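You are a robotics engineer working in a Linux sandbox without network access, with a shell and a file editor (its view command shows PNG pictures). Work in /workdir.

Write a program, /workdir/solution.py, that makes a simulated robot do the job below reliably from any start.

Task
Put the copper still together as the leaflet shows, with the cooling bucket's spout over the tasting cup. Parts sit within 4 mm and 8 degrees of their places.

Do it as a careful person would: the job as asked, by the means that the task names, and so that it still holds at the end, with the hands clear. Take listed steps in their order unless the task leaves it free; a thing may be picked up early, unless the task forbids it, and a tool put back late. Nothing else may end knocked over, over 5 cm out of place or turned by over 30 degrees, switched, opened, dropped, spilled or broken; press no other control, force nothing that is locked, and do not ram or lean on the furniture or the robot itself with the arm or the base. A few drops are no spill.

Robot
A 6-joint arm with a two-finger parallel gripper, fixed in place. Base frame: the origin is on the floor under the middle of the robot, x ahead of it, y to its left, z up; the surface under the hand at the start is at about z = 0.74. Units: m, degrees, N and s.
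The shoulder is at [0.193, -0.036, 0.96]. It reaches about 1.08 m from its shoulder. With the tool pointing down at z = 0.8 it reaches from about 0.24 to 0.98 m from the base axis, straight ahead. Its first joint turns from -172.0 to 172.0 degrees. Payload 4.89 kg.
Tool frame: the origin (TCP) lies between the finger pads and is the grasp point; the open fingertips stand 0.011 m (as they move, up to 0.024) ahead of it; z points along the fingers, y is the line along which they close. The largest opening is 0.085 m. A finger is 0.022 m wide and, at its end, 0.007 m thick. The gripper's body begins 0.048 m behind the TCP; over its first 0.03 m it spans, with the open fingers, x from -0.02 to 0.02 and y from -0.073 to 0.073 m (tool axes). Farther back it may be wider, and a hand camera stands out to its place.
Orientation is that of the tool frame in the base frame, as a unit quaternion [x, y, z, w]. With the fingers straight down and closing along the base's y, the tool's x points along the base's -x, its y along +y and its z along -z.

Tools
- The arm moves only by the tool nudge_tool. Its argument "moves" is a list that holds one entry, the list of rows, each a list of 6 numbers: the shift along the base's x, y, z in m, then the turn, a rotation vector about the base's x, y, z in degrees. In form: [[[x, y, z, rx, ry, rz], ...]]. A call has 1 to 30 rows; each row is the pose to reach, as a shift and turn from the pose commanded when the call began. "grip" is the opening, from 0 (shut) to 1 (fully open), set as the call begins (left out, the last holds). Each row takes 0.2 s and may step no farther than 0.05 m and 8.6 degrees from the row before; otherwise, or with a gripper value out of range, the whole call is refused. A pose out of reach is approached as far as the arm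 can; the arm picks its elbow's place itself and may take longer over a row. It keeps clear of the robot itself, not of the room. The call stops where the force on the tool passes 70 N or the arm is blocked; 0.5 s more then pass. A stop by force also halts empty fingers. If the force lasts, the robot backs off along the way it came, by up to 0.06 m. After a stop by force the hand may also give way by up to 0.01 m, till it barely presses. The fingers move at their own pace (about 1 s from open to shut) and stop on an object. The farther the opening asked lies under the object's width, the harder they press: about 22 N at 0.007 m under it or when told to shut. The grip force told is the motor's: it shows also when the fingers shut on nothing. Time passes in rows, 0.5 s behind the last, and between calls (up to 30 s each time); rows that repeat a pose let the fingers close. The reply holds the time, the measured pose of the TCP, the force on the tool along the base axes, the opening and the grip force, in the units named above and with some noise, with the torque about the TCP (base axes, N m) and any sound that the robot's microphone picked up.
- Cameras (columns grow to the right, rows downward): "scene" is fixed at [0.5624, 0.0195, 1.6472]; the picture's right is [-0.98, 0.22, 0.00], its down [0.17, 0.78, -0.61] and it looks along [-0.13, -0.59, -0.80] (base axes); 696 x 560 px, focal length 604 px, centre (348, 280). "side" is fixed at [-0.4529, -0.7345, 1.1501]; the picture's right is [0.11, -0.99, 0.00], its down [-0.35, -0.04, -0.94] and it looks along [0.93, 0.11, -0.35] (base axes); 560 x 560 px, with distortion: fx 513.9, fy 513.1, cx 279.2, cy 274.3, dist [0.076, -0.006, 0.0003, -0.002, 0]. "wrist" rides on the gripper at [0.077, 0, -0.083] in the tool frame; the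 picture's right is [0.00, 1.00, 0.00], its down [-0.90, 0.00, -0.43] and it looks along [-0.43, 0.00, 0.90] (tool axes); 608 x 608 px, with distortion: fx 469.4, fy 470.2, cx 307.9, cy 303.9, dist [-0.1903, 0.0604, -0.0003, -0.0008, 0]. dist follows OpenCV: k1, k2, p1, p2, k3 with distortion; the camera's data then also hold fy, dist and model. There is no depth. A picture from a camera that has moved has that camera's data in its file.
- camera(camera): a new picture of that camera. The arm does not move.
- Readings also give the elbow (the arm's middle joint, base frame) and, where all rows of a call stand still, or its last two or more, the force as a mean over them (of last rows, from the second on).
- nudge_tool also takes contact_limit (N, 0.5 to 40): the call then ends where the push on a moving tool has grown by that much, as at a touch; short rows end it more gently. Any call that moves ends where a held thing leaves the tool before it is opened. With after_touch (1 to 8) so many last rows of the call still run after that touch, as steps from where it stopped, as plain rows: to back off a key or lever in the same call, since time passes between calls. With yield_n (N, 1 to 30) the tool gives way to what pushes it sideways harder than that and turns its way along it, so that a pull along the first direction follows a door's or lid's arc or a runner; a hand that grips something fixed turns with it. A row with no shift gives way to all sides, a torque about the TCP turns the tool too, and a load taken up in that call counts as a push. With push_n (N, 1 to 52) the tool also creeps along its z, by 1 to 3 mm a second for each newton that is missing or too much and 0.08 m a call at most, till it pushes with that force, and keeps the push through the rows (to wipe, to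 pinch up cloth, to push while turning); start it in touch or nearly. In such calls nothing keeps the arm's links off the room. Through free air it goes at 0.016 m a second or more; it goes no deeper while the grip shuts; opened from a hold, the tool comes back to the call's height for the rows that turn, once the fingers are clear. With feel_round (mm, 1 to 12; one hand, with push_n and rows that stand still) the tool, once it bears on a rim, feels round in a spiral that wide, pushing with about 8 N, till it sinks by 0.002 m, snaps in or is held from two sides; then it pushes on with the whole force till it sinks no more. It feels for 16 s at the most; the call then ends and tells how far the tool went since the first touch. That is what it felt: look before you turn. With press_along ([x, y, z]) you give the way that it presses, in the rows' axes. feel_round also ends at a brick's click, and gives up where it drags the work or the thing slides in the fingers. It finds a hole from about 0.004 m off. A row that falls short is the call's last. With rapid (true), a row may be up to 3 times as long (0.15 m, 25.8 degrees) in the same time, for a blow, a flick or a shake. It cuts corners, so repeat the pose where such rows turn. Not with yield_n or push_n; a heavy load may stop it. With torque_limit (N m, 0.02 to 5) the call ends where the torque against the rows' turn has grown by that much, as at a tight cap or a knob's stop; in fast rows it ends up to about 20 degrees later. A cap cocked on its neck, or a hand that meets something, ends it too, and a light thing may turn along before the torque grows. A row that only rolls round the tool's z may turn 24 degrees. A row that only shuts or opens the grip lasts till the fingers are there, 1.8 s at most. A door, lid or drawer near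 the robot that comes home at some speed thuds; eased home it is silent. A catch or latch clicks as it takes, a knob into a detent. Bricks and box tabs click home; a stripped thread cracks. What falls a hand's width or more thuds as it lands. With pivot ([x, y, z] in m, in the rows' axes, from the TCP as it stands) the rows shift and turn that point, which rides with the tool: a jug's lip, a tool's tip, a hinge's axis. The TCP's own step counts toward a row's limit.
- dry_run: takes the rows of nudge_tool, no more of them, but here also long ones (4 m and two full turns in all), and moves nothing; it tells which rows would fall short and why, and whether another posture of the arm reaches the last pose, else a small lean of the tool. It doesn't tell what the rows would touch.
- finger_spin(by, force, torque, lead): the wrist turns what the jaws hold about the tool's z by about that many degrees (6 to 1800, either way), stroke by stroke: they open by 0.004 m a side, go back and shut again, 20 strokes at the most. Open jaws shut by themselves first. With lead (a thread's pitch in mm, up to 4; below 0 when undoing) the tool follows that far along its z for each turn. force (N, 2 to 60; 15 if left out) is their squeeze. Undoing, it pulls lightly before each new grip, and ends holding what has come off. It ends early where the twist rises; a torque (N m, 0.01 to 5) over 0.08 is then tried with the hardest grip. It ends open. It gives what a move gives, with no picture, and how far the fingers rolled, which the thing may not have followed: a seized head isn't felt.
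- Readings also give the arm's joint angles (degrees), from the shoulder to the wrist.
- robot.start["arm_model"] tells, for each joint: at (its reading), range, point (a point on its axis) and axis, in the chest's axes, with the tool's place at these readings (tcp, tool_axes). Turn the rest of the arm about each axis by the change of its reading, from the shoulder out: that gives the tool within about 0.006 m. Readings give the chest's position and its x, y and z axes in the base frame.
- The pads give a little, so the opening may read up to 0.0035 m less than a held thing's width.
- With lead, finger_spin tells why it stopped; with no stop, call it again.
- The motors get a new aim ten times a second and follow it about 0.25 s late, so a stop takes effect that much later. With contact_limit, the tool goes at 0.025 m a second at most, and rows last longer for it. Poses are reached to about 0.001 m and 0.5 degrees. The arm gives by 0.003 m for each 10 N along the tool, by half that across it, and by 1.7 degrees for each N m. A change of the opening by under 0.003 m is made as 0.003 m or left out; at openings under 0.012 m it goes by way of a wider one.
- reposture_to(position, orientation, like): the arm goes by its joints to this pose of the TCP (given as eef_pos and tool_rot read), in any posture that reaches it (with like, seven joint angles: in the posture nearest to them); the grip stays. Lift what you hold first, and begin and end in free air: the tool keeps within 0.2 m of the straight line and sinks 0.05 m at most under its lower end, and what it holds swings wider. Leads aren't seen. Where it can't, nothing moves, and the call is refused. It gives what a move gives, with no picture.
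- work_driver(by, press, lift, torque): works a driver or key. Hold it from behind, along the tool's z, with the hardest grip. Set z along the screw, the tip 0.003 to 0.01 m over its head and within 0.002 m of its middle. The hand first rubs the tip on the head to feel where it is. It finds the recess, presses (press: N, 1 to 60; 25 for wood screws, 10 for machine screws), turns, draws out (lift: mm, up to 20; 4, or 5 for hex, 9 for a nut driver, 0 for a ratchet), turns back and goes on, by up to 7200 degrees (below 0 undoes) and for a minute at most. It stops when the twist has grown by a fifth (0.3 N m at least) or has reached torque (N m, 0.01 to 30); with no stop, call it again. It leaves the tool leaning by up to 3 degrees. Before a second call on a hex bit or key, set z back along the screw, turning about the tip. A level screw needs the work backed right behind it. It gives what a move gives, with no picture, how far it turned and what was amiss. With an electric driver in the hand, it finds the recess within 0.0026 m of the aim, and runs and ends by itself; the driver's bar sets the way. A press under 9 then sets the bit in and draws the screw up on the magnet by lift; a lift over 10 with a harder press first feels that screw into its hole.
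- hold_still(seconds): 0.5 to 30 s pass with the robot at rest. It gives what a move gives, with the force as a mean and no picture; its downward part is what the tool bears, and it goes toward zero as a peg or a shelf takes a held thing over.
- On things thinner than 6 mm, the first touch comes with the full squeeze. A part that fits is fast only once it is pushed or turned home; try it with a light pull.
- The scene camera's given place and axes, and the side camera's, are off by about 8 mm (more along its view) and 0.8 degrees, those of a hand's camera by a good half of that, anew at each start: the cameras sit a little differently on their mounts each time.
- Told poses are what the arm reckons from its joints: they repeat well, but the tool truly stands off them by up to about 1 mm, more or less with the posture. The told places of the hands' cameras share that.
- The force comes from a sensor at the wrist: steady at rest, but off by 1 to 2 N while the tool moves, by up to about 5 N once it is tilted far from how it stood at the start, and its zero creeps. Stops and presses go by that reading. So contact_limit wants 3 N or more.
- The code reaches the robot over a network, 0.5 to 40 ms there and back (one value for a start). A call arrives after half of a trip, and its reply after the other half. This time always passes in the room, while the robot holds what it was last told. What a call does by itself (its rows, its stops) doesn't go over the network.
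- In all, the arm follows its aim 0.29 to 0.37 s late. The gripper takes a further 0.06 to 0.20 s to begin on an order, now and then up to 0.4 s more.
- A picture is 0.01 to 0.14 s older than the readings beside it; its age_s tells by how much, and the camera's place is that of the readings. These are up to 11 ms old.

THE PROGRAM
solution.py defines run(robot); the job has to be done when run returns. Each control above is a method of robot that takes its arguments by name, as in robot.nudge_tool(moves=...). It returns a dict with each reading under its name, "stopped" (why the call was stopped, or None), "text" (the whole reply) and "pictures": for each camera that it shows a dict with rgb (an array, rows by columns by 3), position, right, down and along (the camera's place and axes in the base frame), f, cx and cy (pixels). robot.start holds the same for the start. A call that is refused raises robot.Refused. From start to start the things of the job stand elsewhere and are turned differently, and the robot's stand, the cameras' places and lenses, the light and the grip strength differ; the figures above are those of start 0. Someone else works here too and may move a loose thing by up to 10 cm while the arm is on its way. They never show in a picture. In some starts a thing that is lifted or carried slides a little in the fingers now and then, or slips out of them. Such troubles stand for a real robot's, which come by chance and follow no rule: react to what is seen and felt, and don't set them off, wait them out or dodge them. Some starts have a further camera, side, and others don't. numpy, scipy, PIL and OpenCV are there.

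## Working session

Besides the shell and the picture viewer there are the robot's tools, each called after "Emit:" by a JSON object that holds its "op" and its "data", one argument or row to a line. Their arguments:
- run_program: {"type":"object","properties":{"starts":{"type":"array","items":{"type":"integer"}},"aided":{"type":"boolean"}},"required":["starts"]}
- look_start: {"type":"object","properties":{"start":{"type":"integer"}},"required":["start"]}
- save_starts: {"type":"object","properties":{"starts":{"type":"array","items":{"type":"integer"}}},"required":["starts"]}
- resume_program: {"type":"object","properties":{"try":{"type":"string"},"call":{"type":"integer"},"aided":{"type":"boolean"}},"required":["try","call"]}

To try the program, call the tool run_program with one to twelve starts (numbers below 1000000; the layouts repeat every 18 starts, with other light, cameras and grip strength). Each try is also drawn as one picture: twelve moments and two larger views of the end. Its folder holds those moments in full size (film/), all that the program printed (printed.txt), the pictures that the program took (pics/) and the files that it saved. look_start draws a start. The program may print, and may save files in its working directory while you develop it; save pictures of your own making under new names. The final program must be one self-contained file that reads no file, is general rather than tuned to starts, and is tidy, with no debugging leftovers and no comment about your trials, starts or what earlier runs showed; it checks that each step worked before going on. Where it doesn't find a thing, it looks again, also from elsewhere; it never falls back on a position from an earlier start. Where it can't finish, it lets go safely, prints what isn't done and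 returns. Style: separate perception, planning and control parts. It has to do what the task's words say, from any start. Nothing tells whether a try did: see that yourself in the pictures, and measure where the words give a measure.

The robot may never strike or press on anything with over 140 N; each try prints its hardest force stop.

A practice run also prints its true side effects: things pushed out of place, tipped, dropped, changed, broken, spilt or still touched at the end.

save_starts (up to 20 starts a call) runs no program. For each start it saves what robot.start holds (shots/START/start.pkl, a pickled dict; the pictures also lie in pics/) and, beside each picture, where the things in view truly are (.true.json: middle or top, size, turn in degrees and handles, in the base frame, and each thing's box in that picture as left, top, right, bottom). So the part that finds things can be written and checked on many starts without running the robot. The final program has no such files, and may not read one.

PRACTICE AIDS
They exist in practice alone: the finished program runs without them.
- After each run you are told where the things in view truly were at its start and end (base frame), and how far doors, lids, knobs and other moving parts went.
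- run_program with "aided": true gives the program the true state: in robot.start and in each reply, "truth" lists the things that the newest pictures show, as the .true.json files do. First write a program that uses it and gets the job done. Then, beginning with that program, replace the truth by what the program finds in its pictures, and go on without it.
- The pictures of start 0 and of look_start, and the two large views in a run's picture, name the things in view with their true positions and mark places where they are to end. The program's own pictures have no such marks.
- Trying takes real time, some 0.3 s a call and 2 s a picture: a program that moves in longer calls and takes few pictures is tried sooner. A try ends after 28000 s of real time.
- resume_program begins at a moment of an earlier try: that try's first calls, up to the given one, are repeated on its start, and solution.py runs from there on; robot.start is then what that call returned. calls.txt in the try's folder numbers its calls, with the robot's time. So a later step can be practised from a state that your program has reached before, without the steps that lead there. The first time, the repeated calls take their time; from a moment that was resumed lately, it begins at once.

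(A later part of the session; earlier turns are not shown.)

```bash
cd /workdir && ls -la . src dev && wc -l src/*.py
```

```text
.:
total 76
drwxr-xr-x  9 agent agent  4096 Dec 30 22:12 .
drwxr-xr-x 22 root  root   4096 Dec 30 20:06 ..
drwxr-xr-x  2 agent agent  4096 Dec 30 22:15 data
drwxr-xr-x  2 agent agent  4096 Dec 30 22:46 dev
drwxr-xr-x  2 agent agent  4096 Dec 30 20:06 pics
drwxr-xr-x 23 agent agent  4096 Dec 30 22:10 runs
drwxr-xr-x 20 agent agent  4096 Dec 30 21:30 shots
-rw-r--r--  1 agent agent 33605 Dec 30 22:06 solution.py
drwxr-xr-x  2 agent agent  4096 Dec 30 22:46 src
drwxr-xr-x  3 agent agent  4096 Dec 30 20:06 start0

dev:
total 104784
drwxr-xr-x 2 agent agent     4096 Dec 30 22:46 .
drwxr-xr-x 9 agent agent     4096 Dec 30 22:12 ..
-rw-r--r-- 1 agent agent    82599 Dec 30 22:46 all_src.py
-rw-r--r-- 1 agent agent  1850895 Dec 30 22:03 c_a.png
-rw-r--r-- 1 agent agent  1707566 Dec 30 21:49 c_b.png
-rw-r--r-- 1 agent agent 83888248 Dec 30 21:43 close5.pkl
-rw-r--r-- 1 agent agent     1976 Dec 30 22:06 collect.py
-rw-r--r-- 1 agent agent     2312 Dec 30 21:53 dims.py
-rw-r--r-- 1 agent agent     1368 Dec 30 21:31 explore_head.py
-rw-r--r-- 1 agent agent     1600 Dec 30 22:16 gmm.py
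-rw-r--r-- 1 agent agent  6258368 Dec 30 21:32 l.png
-rw-r--r-- 1 agent agent  1813832 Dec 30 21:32 l_all.png
-rw-r--r-- 1 agent agent     3493 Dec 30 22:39 lib.py
-rw-r--r-- 1 agent agent      701 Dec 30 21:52 m1.py
-rw-r--r-- 1 agent agent     1148 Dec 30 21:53 m2.pkl
-rw-r--r-- 1 agent agent     1583 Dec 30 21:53 m2.py
-rw-r--r-- 1 agent agent     1172 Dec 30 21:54 m2b.pkl
-rw-r--r-- 1 agent agent     1131 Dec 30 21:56 m2c.pkl
-rw-r--r-- 1 agent agent     2089 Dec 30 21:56 m2c.py
-rw-r--r-- 1 agent agent     5136 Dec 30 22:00 m3.py
-rw-r--r-- 1 agent agent     1084 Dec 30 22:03 m4.py
-rw-r--r-- 1 agent agent     1135 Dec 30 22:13 p1.py
-rw-r--r-- 1 agent agent     1856 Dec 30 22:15 p2.py
-rw-r--r-- 1 agent agent      742 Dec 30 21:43 sh2.py
-rw-r--r-- 1 agent agent     1001 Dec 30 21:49 sh3.py
-rw-r--r-- 1 agent agent     1094 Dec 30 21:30 sheet.py
-rw-r--r-- 1 agent agent  3798210 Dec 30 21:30 sheet0.png
-rw-r--r-- 1 agent agent  3862762 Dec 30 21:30 sheet1.png
-rw-r--r-- 1 agent agent  3887977 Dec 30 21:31 sheet2.png
-rw-r--r-- 1 agent agent     1156 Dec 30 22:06 t1.py
-rw-r--r-- 1 agent agent     1998 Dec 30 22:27 t2.py
-rw-r--r-- 1 agent agent     2042 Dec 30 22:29 t3.py
-rw-r--r-- 1 agent agent     1081 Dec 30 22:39 t4.py
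-rw-r--r-- 1 agent agent     1046 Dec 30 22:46 t5.py
-rw-r--r-- 1 agent agent      838 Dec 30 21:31 util.py
-rw-r--r-- 1 agent agent      315 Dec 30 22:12 v1.py
-rw-r--r-- 1 agent agent      423 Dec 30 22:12 v2.py
-rw-r--r-- 1 agent agent      573 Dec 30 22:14 v3.py
-rw-r--r-- 1 agent agent     1218 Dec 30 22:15 v4.py
-rw-r--r-- 1 agent agent      642 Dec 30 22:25 v5.py

src:
total 108
drwxr-xr-x 2 agent agent  4096 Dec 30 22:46 .
drwxr-xr-x 9 agent agent  4096 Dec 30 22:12 ..
-rw-r--r-- 1 agent agent  3158 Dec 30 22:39 a_head.py
-rw-r--r-- 1 agent agent 10172 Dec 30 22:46 b_shape.py
-rw-r--r-- 1 agent agent  8821 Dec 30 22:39 c_kit.py
-rw-r--r-- 1 agent agent 12303 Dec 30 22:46 d_view.py
-rw-r--r-- 1 agent agent 10491 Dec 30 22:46 e_find.py
-rw-r--r-- 1 agent agent  7129 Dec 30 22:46 e_world.py
-rw-r--r-- 1 agent agent  5409 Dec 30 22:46 f_kin.py
-rw-r--r-- 1 agent agent 10158 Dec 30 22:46 g_plan.py
-rw-r--r-- 1 agent agent  3122 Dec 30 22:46 h_arm.py
-rw-r--r-- 1 agent agent 11836 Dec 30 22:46 i_job.py
  106 src/a_head.py
  195 src/b_shape.py
  212 src/c_kit.py
  250 src/d_view.py
  198 src/e_find.py
  145 src/e_world.py
  107 src/f_kin.py
  208 src/g_plan.py
   75 src/h_arm.py
  280 src/i_job.py
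 1776 total
```

```bash
cd /workdir && cat src/a_head.py src/b_shape.py src/c_kit.py
```

```text
"""Assemble the copper still as its leaflet shows.

The file has five parts: geometry, the shapes of the kit, perception, planning and control.
Shapes are written in millimetres; everything else is in metres, degrees and newtons.
"""
from dataclasses import dataclass
from functools import cached_property, lru_cache

import cv2
import numpy as np
from scipy import ndimage
from scipy.spatial import ConvexHull, cKDTree
from scipy.spatial.transform import Rotation

MM = 0.001
UP = np.array([0.0, 0.0, 1.0])


# ======================================================================================
# Geometry
# ======================================================================================

def pose(position=(0, 0, 0), yaw=0.0, pitch=0.0, roll=0.0):
    """A 4x4 pose: turned about x, then y, then z, then shifted."""
    matrix = np.eye(4)
    matrix[:3, :3] = Rotation.from_euler("xyz", [roll, pitch, yaw], degrees=True).as_matrix()
    matrix[:3, 3] = position
    return matrix


def inverse(matrix):
    result = np.eye(4)
    result[:3, :3] = matrix[:3, :3].T
    result[:3, 3] = -matrix[:3, :3].T @ matrix[:3, 3]
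    return result


def apply(matrix, points):
    return np.asarray(points, float) @ matrix[:3, :3].T + matrix[:3, 3]


def shifted(matrix, shift):
    result = matrix.copy()
    result[:3, 3] += shift
    return result


def twisted(matrix, twist, pivot):
    """The pose after a shift twist[:3] and a turn twist[3:] (radians) about a pivot."""
    turn = Rotation.from_rotvec(twist[3:]).as_matrix()
    result = np.eye(4)
    result[:3, :3] = turn @ matrix[:3, :3]
    result[:3, 3] = turn @ (matrix[:3, 3] - pivot) + pivot + twist[:3]
    return result


def unit(vectors):
    vectors = np.asarray(vectors, float)
    return vectors / np.maximum(np.linalg.norm(vectors, axis=-1, keepdims=True), 1e-12)


def wrap(angle, period=360.0):
    return (angle + period / 2) % period - period / 2


def heading(vector):
    return float(np.degrees(np.arctan2(vector[1], vector[0])))


def direction(angle):
    return np.array([np.cos(np.radians(angle)), np.sin(np.radians(angle)), 0.0])


def yaw_of(matrix):
    return heading(matrix[:3, 0])


def angle_between(first, second):
    return float(np.degrees(np.arccos(np.clip(unit(first) @ unit(second), -1, 1))))


def tilt_of(matrix):
    return angle_between(matrix[:3, 2], UP)


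def turn_between(first, second):
    """The shortest rotation vector (radians) that takes one direction to another."""
    return unit(np.cross(first, second)) * np.radians(angle_between(first, second))


def rotation_between(first, second):
    """The rotation vector (radians) that takes one pose's axes to another's."""
    return Rotation.from_matrix(second[:3, :3] @ first[:3, :3].T).as_rotvec()


def blend(first, second, share):
    """A pose on the straight way from one pose to another."""
    twist = np.r_[second[:3, 3] - first[:3, 3], rotation_between(first, second)]
    return twisted(first, share * twist, first[:3, 3])


def perpendiculars(axis):
    first = unit(np.cross([0.0, 1.0, 0.0] if abs(axis[1]) < 0.9 else [1.0, 0.0, 0.0], axis))
    return first, np.cross(axis, first)


WOOD, COPPER, BRASS, IRON, SLATE, WHITE, BLUE, WALNUT = MATERIALS = range(8)


class Shape:
    """A rigid body made of cone-shaped bands and boxes.

    It tells which of its edges face an eye, where rays hit it and how far points are from it.
    """

    SPACING = 2.0 * MM

    def __init__(self):
        self._bands, self._boxes, self._edges, self._flanks, self._skin = [], [], [], [], []

    def lathe(self, material, profile, at=(0, 0, 0), axis=UP, rims=True):
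        """Add a body of revolution.

        The profile lists (radius, height) with the solid on its left; a third entry changes the
        material from that point on.
        """
        origin, axis = np.array(at, float) * MM, unit(axis)
        first, second = perpendiculars(axis)
        points = np.array([point[:2] for point in profile], float) * MM
        steps = np.diff(points, axis=0)
        normals = unit(np.c_[steps[:, 1], -steps[:, 0]])
        materials = []
        for point in profile[:-1]:
            material = point[2] if len(point) > 2 else material
            materials.append(material)

        def spokes(radius, spacing):
            count = max(12, int(2 * np.pi * radius / spacing))
            angles = np.arange(count)[:, None] * 2 * np.pi / count
            return np.cos(angles) * first + np.sin(angles) * second

        for start, step, normal, stuff in zip(points, steps, normals, materials):
            self._bands.append([*origin, *axis, *start, *step, *normal, stuff])
            count = max(1, round(np.linalg.norm(step) / self.SPACING))
            for index, share in enumerate((np.arange(count) + 0.5) / count):
                radius, height = start + share * step
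                if abs(normal[0]) > 0.05:
                    self._flanks.append([*(origin + height * axis), *axis, radius, *normal])
                if index % 2 == 0:
                    for out in spokes(radius, 2 * self.SPACING):
                        self._skin.append([*(origin + height * axis + radius * out),
                                           *(normal[0] * out + normal[1] * axis), stuff])
        closed = np.allclose(points[0], points[-1])
        for index in range(0 if closed else 1, len(steps) if rims else 0):
            (radius, height), before, after = points[index], normals[index - 1], normals[index]
            sharp = before @ after < 0.8 or materials[index - 1] != materials[index]
            for out in spokes(radius, self.SPACING):
                self._edges.append([*(origin + height * axis + radius * out), *np.cross(axis, out),
                                    *(before[0] * out + before[1] * axis),
                                    *(after[0] * out + after[1] * axis), sharp])
        return self

    def tube(self, material, path, radius):
        for start, end in zip(np.array(path, float)[:-1], np.array(path, float)[1:]):
            length = np.linalg.norm(end - start)
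            self.lathe(material, [(0, 0), (radius, 0), (radius, length), (0, length)],
                       start, end - start, rims=False)
        return self

    def box(self, material, low, high, lean=0.0):
        """Add a box, leaning back about the x axis by the given angle."""
        low, high = np.array(low, float) * MM, np.array(high, float) * MM
        axes = pose(roll=-lean)[:3, :3].T
        middle, half = (low + high) / 2 @ axes, (high - low) / 2
        self._boxes.append([*middle, *half, *axes.ravel(), material])

        def spread(k, spacing):
            count = int(np.clip(2 * half[k] / spacing, 1, 90))
            return ((np.arange(count) + 0.5) / count * 2 - 1) * half[k]

        for i, j, k in ((0, 1, 2), (1, 2, 0), (2, 0, 1)):
            for a in (-1, 1):
                face = middle + a * half[i] * axes[i]
                for b in (-1, 1):
                    for along in spread(k, 1.5 * self.SPACING):
                        self._edges.append([*(face + b * half[j] * axes[j] + along * axes[k]),
                                            *axes[k], *(a * axes[i]), *(b * axes[j]), True])
                for u in spread(j, 4 * self.SPACING):
                    for v in spread(k, 4 * self.SPACING):
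                        self._skin.append([*(face + u * axes[j] + v * axes[k]), *(a * axes[i]),
                                           material])
        return self

    def done(self):
        self.bands = np.array(self._bands, float).reshape(-1, 13)
        self.boxes = np.array(self._boxes, float).reshape(-1, 16)
        self.edges = np.array(self._edges, float).reshape(-1, 13)
        self.flanks = np.array(self._flanks, float).reshape(-1, 9)
        self.skin = np.array(self._skin, float).reshape(-1, 7)
        self.cloud = np.vstack([self.skin[:, :3], self.edges[:, :3]])
        self.middle = (self.cloud.min(axis=0) + self.cloud.max(axis=0)) / 2
        self.reach = np.linalg.norm(self.cloud - self.middle, axis=1).max() + 2 * MM
        return self

    def outline(self, eye):
        """Points, tangents and outward normals of the creases and contours that face the eye."""
        edges, flanks = self.edges, self.flanks
        to_eye = unit(eye - edges[:, :3])
        before = np.sum(to_eye * edges[:, 6:9], axis=1)
        after = np.sum(to_eye * edges[:, 9:12], axis=1)
        crease = (edges[:, 12] > 0) & (before > 0) & (after > 0)
        edges = edges[crease | (before * after < 0)]
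        points, tangents = [edges[:, :3]], [edges[:, 3:6]]
        normals = [unit(edges[:, 6:9] + edges[:, 9:12])]

        centre, axis = flanks[:, :3], flanks[:, 3:6]
        radius, outward, upward = flanks[:, 6:7], flanks[:, 7:8], flanks[:, 8:9]
        height = np.sum((eye - centre) * axis, axis=1, keepdims=True)
        level = eye - centre - height * axis
        cosine = (radius - upward * height / outward) / (
            np.linalg.norm(level, axis=1, keepdims=True) + 1e-9)
        real = np.abs(cosine[:, 0]) < 1
        sine = np.sqrt(np.maximum(1 - cosine ** 2, 0))
        for side in (-1, 1):
            out = cosine * unit(level) + side * sine * np.cross(axis, unit(level))
            points.append((centre + radius * out)[real])
            tangents.append((outward * axis - upward * out)[real])
            normals.append((outward * out + upward * axis)[real])
        return np.vstack(points), np.vstack(tangents), np.vstack(normals)

    def cast(self, eye, rays):
        """For unit rays from the eye: the distance to the first hit and the material there."""
        depth, stuff = np.full(len(rays), np.inf), np.full(len(rays), -1)
        to_middle = self.middle - eye
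        near = np.flatnonzero(to_middle @ to_middle - (rays @ to_middle) ** 2 < self.reach ** 2)
        if not len(near):
            return depth, stuff
        hits = np.hstack([self._hit_bands(eye, rays[near]), self._hit_boxes(eye, rays[near])])
        depth[near] = hits.min(axis=1)
        stuff[near] = np.r_[self.bands[:, -1], self.boxes[:, -1]][hits.argmin(axis=1)]
        stuff[np.isinf(depth)] = -1
        return depth, stuff

    def _hit_bands(self, eye, rays):
        offset, axis = eye - self.bands[:, :3], self.bands[:, 3:6]
        radius, height, d_radius, d_height, outward, upward = self.bands[:, 6:12].T
        eye_height, climb = np.sum(offset * axis, axis=1), rays @ axis.T
        a, b = 1 - climb ** 2, rays @ offset.T - eye_height * climb
        c = np.sum(offset ** 2, axis=1) - eye_height ** 2
        k = outward * radius + upward * (height - eye_height)
        qa = outward ** 2 * a - (upward * climb) ** 2
        qb = outward ** 2 * b + upward * climb * k
        root = np.sqrt(np.maximum(qb ** 2 - qa * (outward ** 2 * c - k ** 2), 0))
        best = np.full(a.shape, np.inf)
        for sign in (-1, 1):
            t = (sign * root - qb) / np.where(np.abs(qa) < 1e-12, 1e-12, qa)
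            across = np.sqrt(np.maximum((a * t + 2 * b) * t + c, 0)) - radius
            along = eye_height + t * climb - height
            share = (across * d_radius + along * d_height) / (d_radius ** 2 + d_height ** 2)
            hit = ((t > 0) & (t < best) & (share >= 0) & (share <= 1)
                   & (np.abs(outward * across + upward * along) < 1e-6))
            best[hit] = t[hit]
        return best

    def _in_boxes(self, vectors):
        """Vectors, one for each box, in the axes of their boxes."""
        return np.einsum("bij,...bj->...bi", self.boxes[:, 6:15].reshape(-1, 3, 3), vectors)

    def _hit_boxes(self, eye, rays):
        rays = self._in_boxes(np.repeat(rays[:, None], len(self.boxes), axis=1))
        rays = np.where(np.abs(rays) < 1e-9, 1e-9, rays)
        middle = self._in_boxes(self.boxes[:, :3] - eye) / rays
        half = self.boxes[:, 3:6] / np.abs(rays)
        enter, leave = (middle - half).max(axis=2), (middle + half).min(axis=2)
        return np.where((enter < leave) & (enter > 0), enter, np.inf)

    def distance(self, points):
        """The distance of each point from the surface."""
        offset = points[:, None] - self.bands[:, :3]
        along = np.sum(offset * self.bands[:, 3:6], axis=2)
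        across = np.sqrt(np.maximum(np.sum(offset ** 2, axis=2) - along ** 2, 0)) - self.bands[:, 6]
        along = along - self.bands[:, 7]
        d_radius, d_height = self.bands[:, 8], self.bands[:, 9]
        share = (across * d_radius + along * d_height) / (d_radius ** 2 + d_height ** 2)
        share = np.clip(share, 0, 1)
        to_bands = np.hypot(across - share * d_radius, along - share * d_height)
        beyond = np.abs(self._in_boxes(points[:, None] - self.boxes[:, :3])) - self.boxes[:, 3:6]
        to_boxes = np.linalg.norm(np.maximum(beyond, 0), axis=2) + np.minimum(beyond.max(axis=2), 0)
        return np.hstack([to_bands, to_boxes]).min(axis=1)


def cast(bodies, eye, rays):
    """The first hits of rays on bodies, which are (shape, pose) pairs: distances and materials."""
    depth, stuff = np.full(len(rays), np.inf), np.full(len(rays), -1)
    for shape, place in bodies:
        hit, material = shape.cast(apply(inverse(place), eye), rays @ place[:3, :3])
        stuff = np.where(hit < depth, material, stuff)
        depth = np.minimum(depth, hit)
    return depth, stuff


# ======================================================================================
# The kit, the things around it and the hand
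# ======================================================================================

TABLE = 0.74
TOLD_MOUNT = pose((0.0769, 0, -0.0834), pitch=-25.47) @ pose(yaw=90)

FIRE, TRAY, SAUCER = np.array([-65, 12, 0]), np.array([80, 12, 0]), np.array([80, -46, 0])
LEG_ANGLES, LEG_CIRCLE, PIPE_SPAN = (90, 210, 330), 50.5, 145


def collar(outer, inner, foot, top, chamfer=0.0):
    mouth = [(inner + chamfer, top), (inner, top - chamfer)] if chamfer else [(inner, top)]
    return [(outer, foot), (outer, top), *mouth, (inner, foot), (outer, foot)]


def base_shape():
    shape = Shape().box(SLATE, (-133.5, -78.7, 0), (133.5, 79.3, 20))
    shape.lathe(BRASS, collar(25.4, 22.5, 20, 26.1, 2.0), FIRE)
    shape.lathe(BRASS, collar(20.0, 17.3, 20, 26.1, 2.0), SAUCER)
    for angle in LEG_ANGLES:
        shape.lathe(BRASS, collar(8.2, 5.1, 20, 29, 2.6), FIRE + LEG_CIRCLE * direction(angle))
        foot = TRAY + 27 * direction(angle)
        shape.tube(IRON, [foot + 20 * UP, foot + 90 * UP], 3.35)
    tray = [(0, 90), (33.45, 90), (33.45, 100), (32.8, 100), (30.2, 97.2), (30.2, 93), (0, 93)]
    return shape.lathe(IRON, tray, TRAY).done()


def burner_shape():
    return Shape().lathe(BRASS, [(0, 0), (19.8, 0), (21, 1.3), (21, 28), (9.1, 28), (7.5, 26.4),
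                                 (7.5, 14), (0, 14)]).done()


def cup_shape():
    return Shape().lathe(WHITE, [(0, 0), (14.8, 0), (15.8, 1), (18.2, 38.2, BLUE), (19.2, 39),
                                 (19.1, 39.8), (18.2, 40.4), (17.3, 39.8), (17, 38.8, WHITE),
                                 (14, 3), (0, 3)]).done()


def wick_shape():
    return Shape().lathe(BRASS, [(0, 0), (5, 0), (6.1, 1.2), (6.1, 10.3), (11, 10.3), (11, 20.2),
                                 (3.2, 22.6, WHITE), (3.2, 28), (2.2, 29), (0, 29)]).done()


def trivet_shape():
    shape = Shape().lathe(IRON, collar(46.8, 44, 54, 70))
    for angle in LEG_ANGLES:
        shape.lathe(IRON, [(0, 0), (2.3, 0), (3.85, 3), (3.85, 65), (0, 65)],
                    LEG_CIRCLE * direction(angle))
    return shape.done()


def boiler_shape():
    return Shape().lathe(COPPER, [
        (0, 0), (38, 0), (48.5, 8), (55, 20), (57.2, 31), (57.2, 38.3, BRASS), (57.2, 39.7, COPPER),
        (55.2, 47), (50, 58), (42.6, 67.6), (35, 74.6), (24.3, 80.5), (24.3, 100.3),
        (22.6, 100.3), (21.8, 97), (21.8, 60), (0, 60)]).done()


def dome_shape():
    return Shape().lathe(COPPER, [
        (0, 0), (18.5, 0), (20.3, 2), (20.3, 12), (25.1, 12), (25.1, 14.5), (20.5, 14.5),
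        (25.7, 21.7), (28.6, 31.7), (27.2, 40.7), (22.3, 48.7), (15.2, 55), (10.2, 62.2, BRASS),
        (10.2, 76), (9.6, 76), (7.1, 73.4), (7.1, 62, COPPER), (0, 62)]).done()


def bucket_shape():
    shape = Shape().lathe(COPPER, [
        (0, 0), (27.2, 0), (28.55, 1.4), (28.55, 28.8, BRASS), (28.55, 30.2, COPPER),
        (28.55, 64.9, BRASS), (28.55, 66.3, COPPER), (28.55, 85), (26.6, 85), (26.2, 82),
        (26.2, 3), (0, 3)])
    spout = [(0, -28, 17.2), (0, -54.5, 15.7), (0, -57.5, 12.7), (0, -57.5, 6)]
    return shape.tube(BRASS, spout, 2.85).done()


def coil_shape():
    shape = Shape().lathe(COPPER, [(0, 0), (20, 0), (20, 64), (0, 64)], rims=False)
    shape.lathe(BRASS, [(20.8, 67.5), (24.9, 67.5), (24.9, 74), (28.4, 74), (28.4, 77.2),
                        (20.8, 77.2), (20.8, 67.5)])
    shape.lathe(BRASS, [(0, 77), (10.25, 77), (10.25, 105.2), (9.7, 105.2), (7.1, 102.6), (7.1, 91),
                        (0, 91)])
    shape.box(BRASS, (-20.7, -2.8, 74), (20.7, 2.8, 77.2))
    return shape.box(BRASS, (-2.8, -20.7, 74), (2.8, 20.7, 77.2)).done()


def pipe_shape():
    shape = Shape().lathe(BRASS, [(0, 35), (5.7, 35), (5.7, 51), (8.65, 51), (8.65, 77.4),
                                  (5.8, 77.4), (3.7, 75.3), (3.7, 59), (0, 59)])
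    path = [(8, 0, 63.2), (51, 0, 74.4), (58, 0, 74.4), (130, 0, 62), (137.5, 0, 58.4),
            (142.5, 0, 53), (PIPE_SPAN, 0, 45), (PIPE_SPAN, 0, 0)]
    return shape.tube(COPPER, path, 5.7).done()


def thermometer_shape():
    return Shape().lathe(WHITE, [(0, 0), (1.5, 0), (2.9, 3), (2.9, 18), (15.9, 18), (15.9, 29),
                                 (14.9, 30.3), (0, 30.3)]).done()


def stand_shape():
    shape = Shape().box(WALNUT, (-19.4, -26.9, 0), (254.6, 26.9, 11.8))
    for x, outer, inner, top in ((0, 11.75, 7, 59), (PIPE_SPAN, 11.75, 7, 24), (190, 8.7, 4, 30),
                                 (235, 12.4, 8, 23)):
        shape.lathe(WALNUT, collar(outer, inner, 11.8, top), (x, 0, 0))
    return shape.done()


def leaflet_shape():
    shape = Shape().box(WHITE, (-210, -1, 1), (210, 1, 306), lean=30)
    return shape.box(WHITE, (-210, 2, 0), (210, 191, 2)).done()


@dataclass(frozen=True)
class Handle:
    """A stretch of a part that the pads can pinch (mm), and the directions to pinch it along."""

    start: tuple
    end: tuple
    width: float
    closings: tuple = ((0, 1, 0),)


def waist(foot, top, width, period=15):
    """A round handle on a part's own axis."""
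    return Handle((0, 0, foot), (0, 0, top), width,
                  tuple(tuple(direction(angle)) for angle in range(0, period, 15)))


def trivet_handles():
    for angle in (0, 30, 60):
        out = direction(angle)
        yield Handle(tuple(45 * out + 54 * UP), tuple(45 * out + 70 * UP), 4,
                     (tuple(out), tuple(-out)))


def pipe_handles():
    along = unit((72, 0, -12.4))
    closings = tuple(tuple(Rotation.from_rotvec(angle * along, degrees=True).apply((0, side, 0)))
                     for angle in (0, -15, 15, -30, 30) for side in (-1, 1))
    yield Handle((60, 0, 74.1), (84, 0, 69.9), 11.4, closings)


@dataclass(eq=False)
class Part:
    """A thing on the table.

    It is the same after a turn by its period (0 if it is round). A part of the still has its seat
    (mm) on a host, goes into it by the depth, and is held by one of its handles.
    """

    name: str
    shape: Shape
    period: int = 360
    host: "Part" = None
    seat: tuple = (0, 0, 0)
    depth: float = 0.0
    handles: tuple = ()


BASE = Part("still base", base_shape())
STAND = Part("pipe stand", stand_shape())
LEAFLET = Part("leaflet", leaflet_shape())
BURNER = Part("spirit burner", burner_shape(), 0, BASE, FIRE + 20 * UP, 6, (waist(4, 28, 42),))
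CUP = Part("tasting cup", cup_shape(), 0, BASE, SAUCER + 20 * UP, 6, (waist(24, 40, 38),))
WICK = Part("wick holder", wick_shape(), 0, BURNER, 17.7 * UP, 10, (waist(10.3, 20.2, 22),))
TRIVET = Part("trivet", trivet_shape(), 120, BASE, FIRE + 20 * UP, 9, tuple(trivet_handles()))
BOILER = Part("boiler", boiler_shape(), 0, TRIVET, 65.4 * UP, 5, (waist(81, 100, 48.6),))
DOME = Part("dome", dome_shape(), 0, BOILER, 88.3 * UP, 12, (waist(62.5, 76, 20.4),))
BUCKET = Part("cooling bucket", bucket_shape(), 360, BASE, TRAY + 93 * UP, 7,
              (waist(55, 85, 57.1, 360),))
COIL = Part("coil", coil_shape(), 90, BUCKET, 11 * UP, 74, (waist(79, 105, 20.5, 90),))
PIPE = Part("swan neck", pipe_shape(), 360, DOME, 25 * UP, 16, tuple(pipe_handles()))
THERMOMETER = Part("thermometer", thermometer_shape(), 0, PIPE, 59.4 * UP, 18,
                   (waist(18, 30, 31.8),))

STEPS = (BURNER, CUP, WICK, TRIVET, BOILER, DOME, BUCKET, COIL, PIPE, THERMOMETER)
LARGEST_FIRST = (BOILER, BUCKET, PIPE, TRIVET, COIL, DOME, BURNER, CUP, THERMOMETER, WICK)


def fingertip(gap):
    """How far the fingertips stand ahead of the TCP at an opening."""
    link = 57.15 * MM
    return 24 * MM - link + np.sqrt(link ** 2 - (gap / 2 - 5.5 * MM) ** 2)


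@lru_cache(maxsize=None)
def hand_boxes(gap_mm):
    """The hand as boxes in the tool frame (mm): rows of low and high corners, the pads first."""
    half, tip = gap_mm / 2, fingertip(gap_mm * MM) / MM
    boxes = []
    for width, inner, outer, back, front in (
            (11, half, half + 7.5, tip - 38, tip),
            (8, half + 6, half + 14, tip - 40, tip - 8),
            (14, half + 2, half + 26, tip - 62, tip - 32),
            (19.5, half / 2 + 4, half + 22, -70, tip - 38),
            (14, 20, max(half + 32, 66), -100, tip - 52)):
        boxes += [(-width, inner, back, width, outer, front),
                  (-width, -outer, back, width, -inner, front)]
    boxes += [(-20, -40, -80, 20, 40, -48), (-38, -43, -150, 38, 43, -78),
              (64, -16, -116, 104, 16, -75), (30, -8, -135, 80, 8, -95),
              (-64, -22, -115, -36, 22, -58)]
    return np.array(boxes, float)


@lru_cache(maxsize=None)
def hand_shape(gap_mm):
    """The hand, a little oversized, as far as it can hide things from its own camera."""
    shape = Shape()
    for box in hand_boxes(gap_mm)[:11]:
        shape.box(IRON, box[:3] - 1.2, box[3:] + 1.2)
    return shape.done()
```

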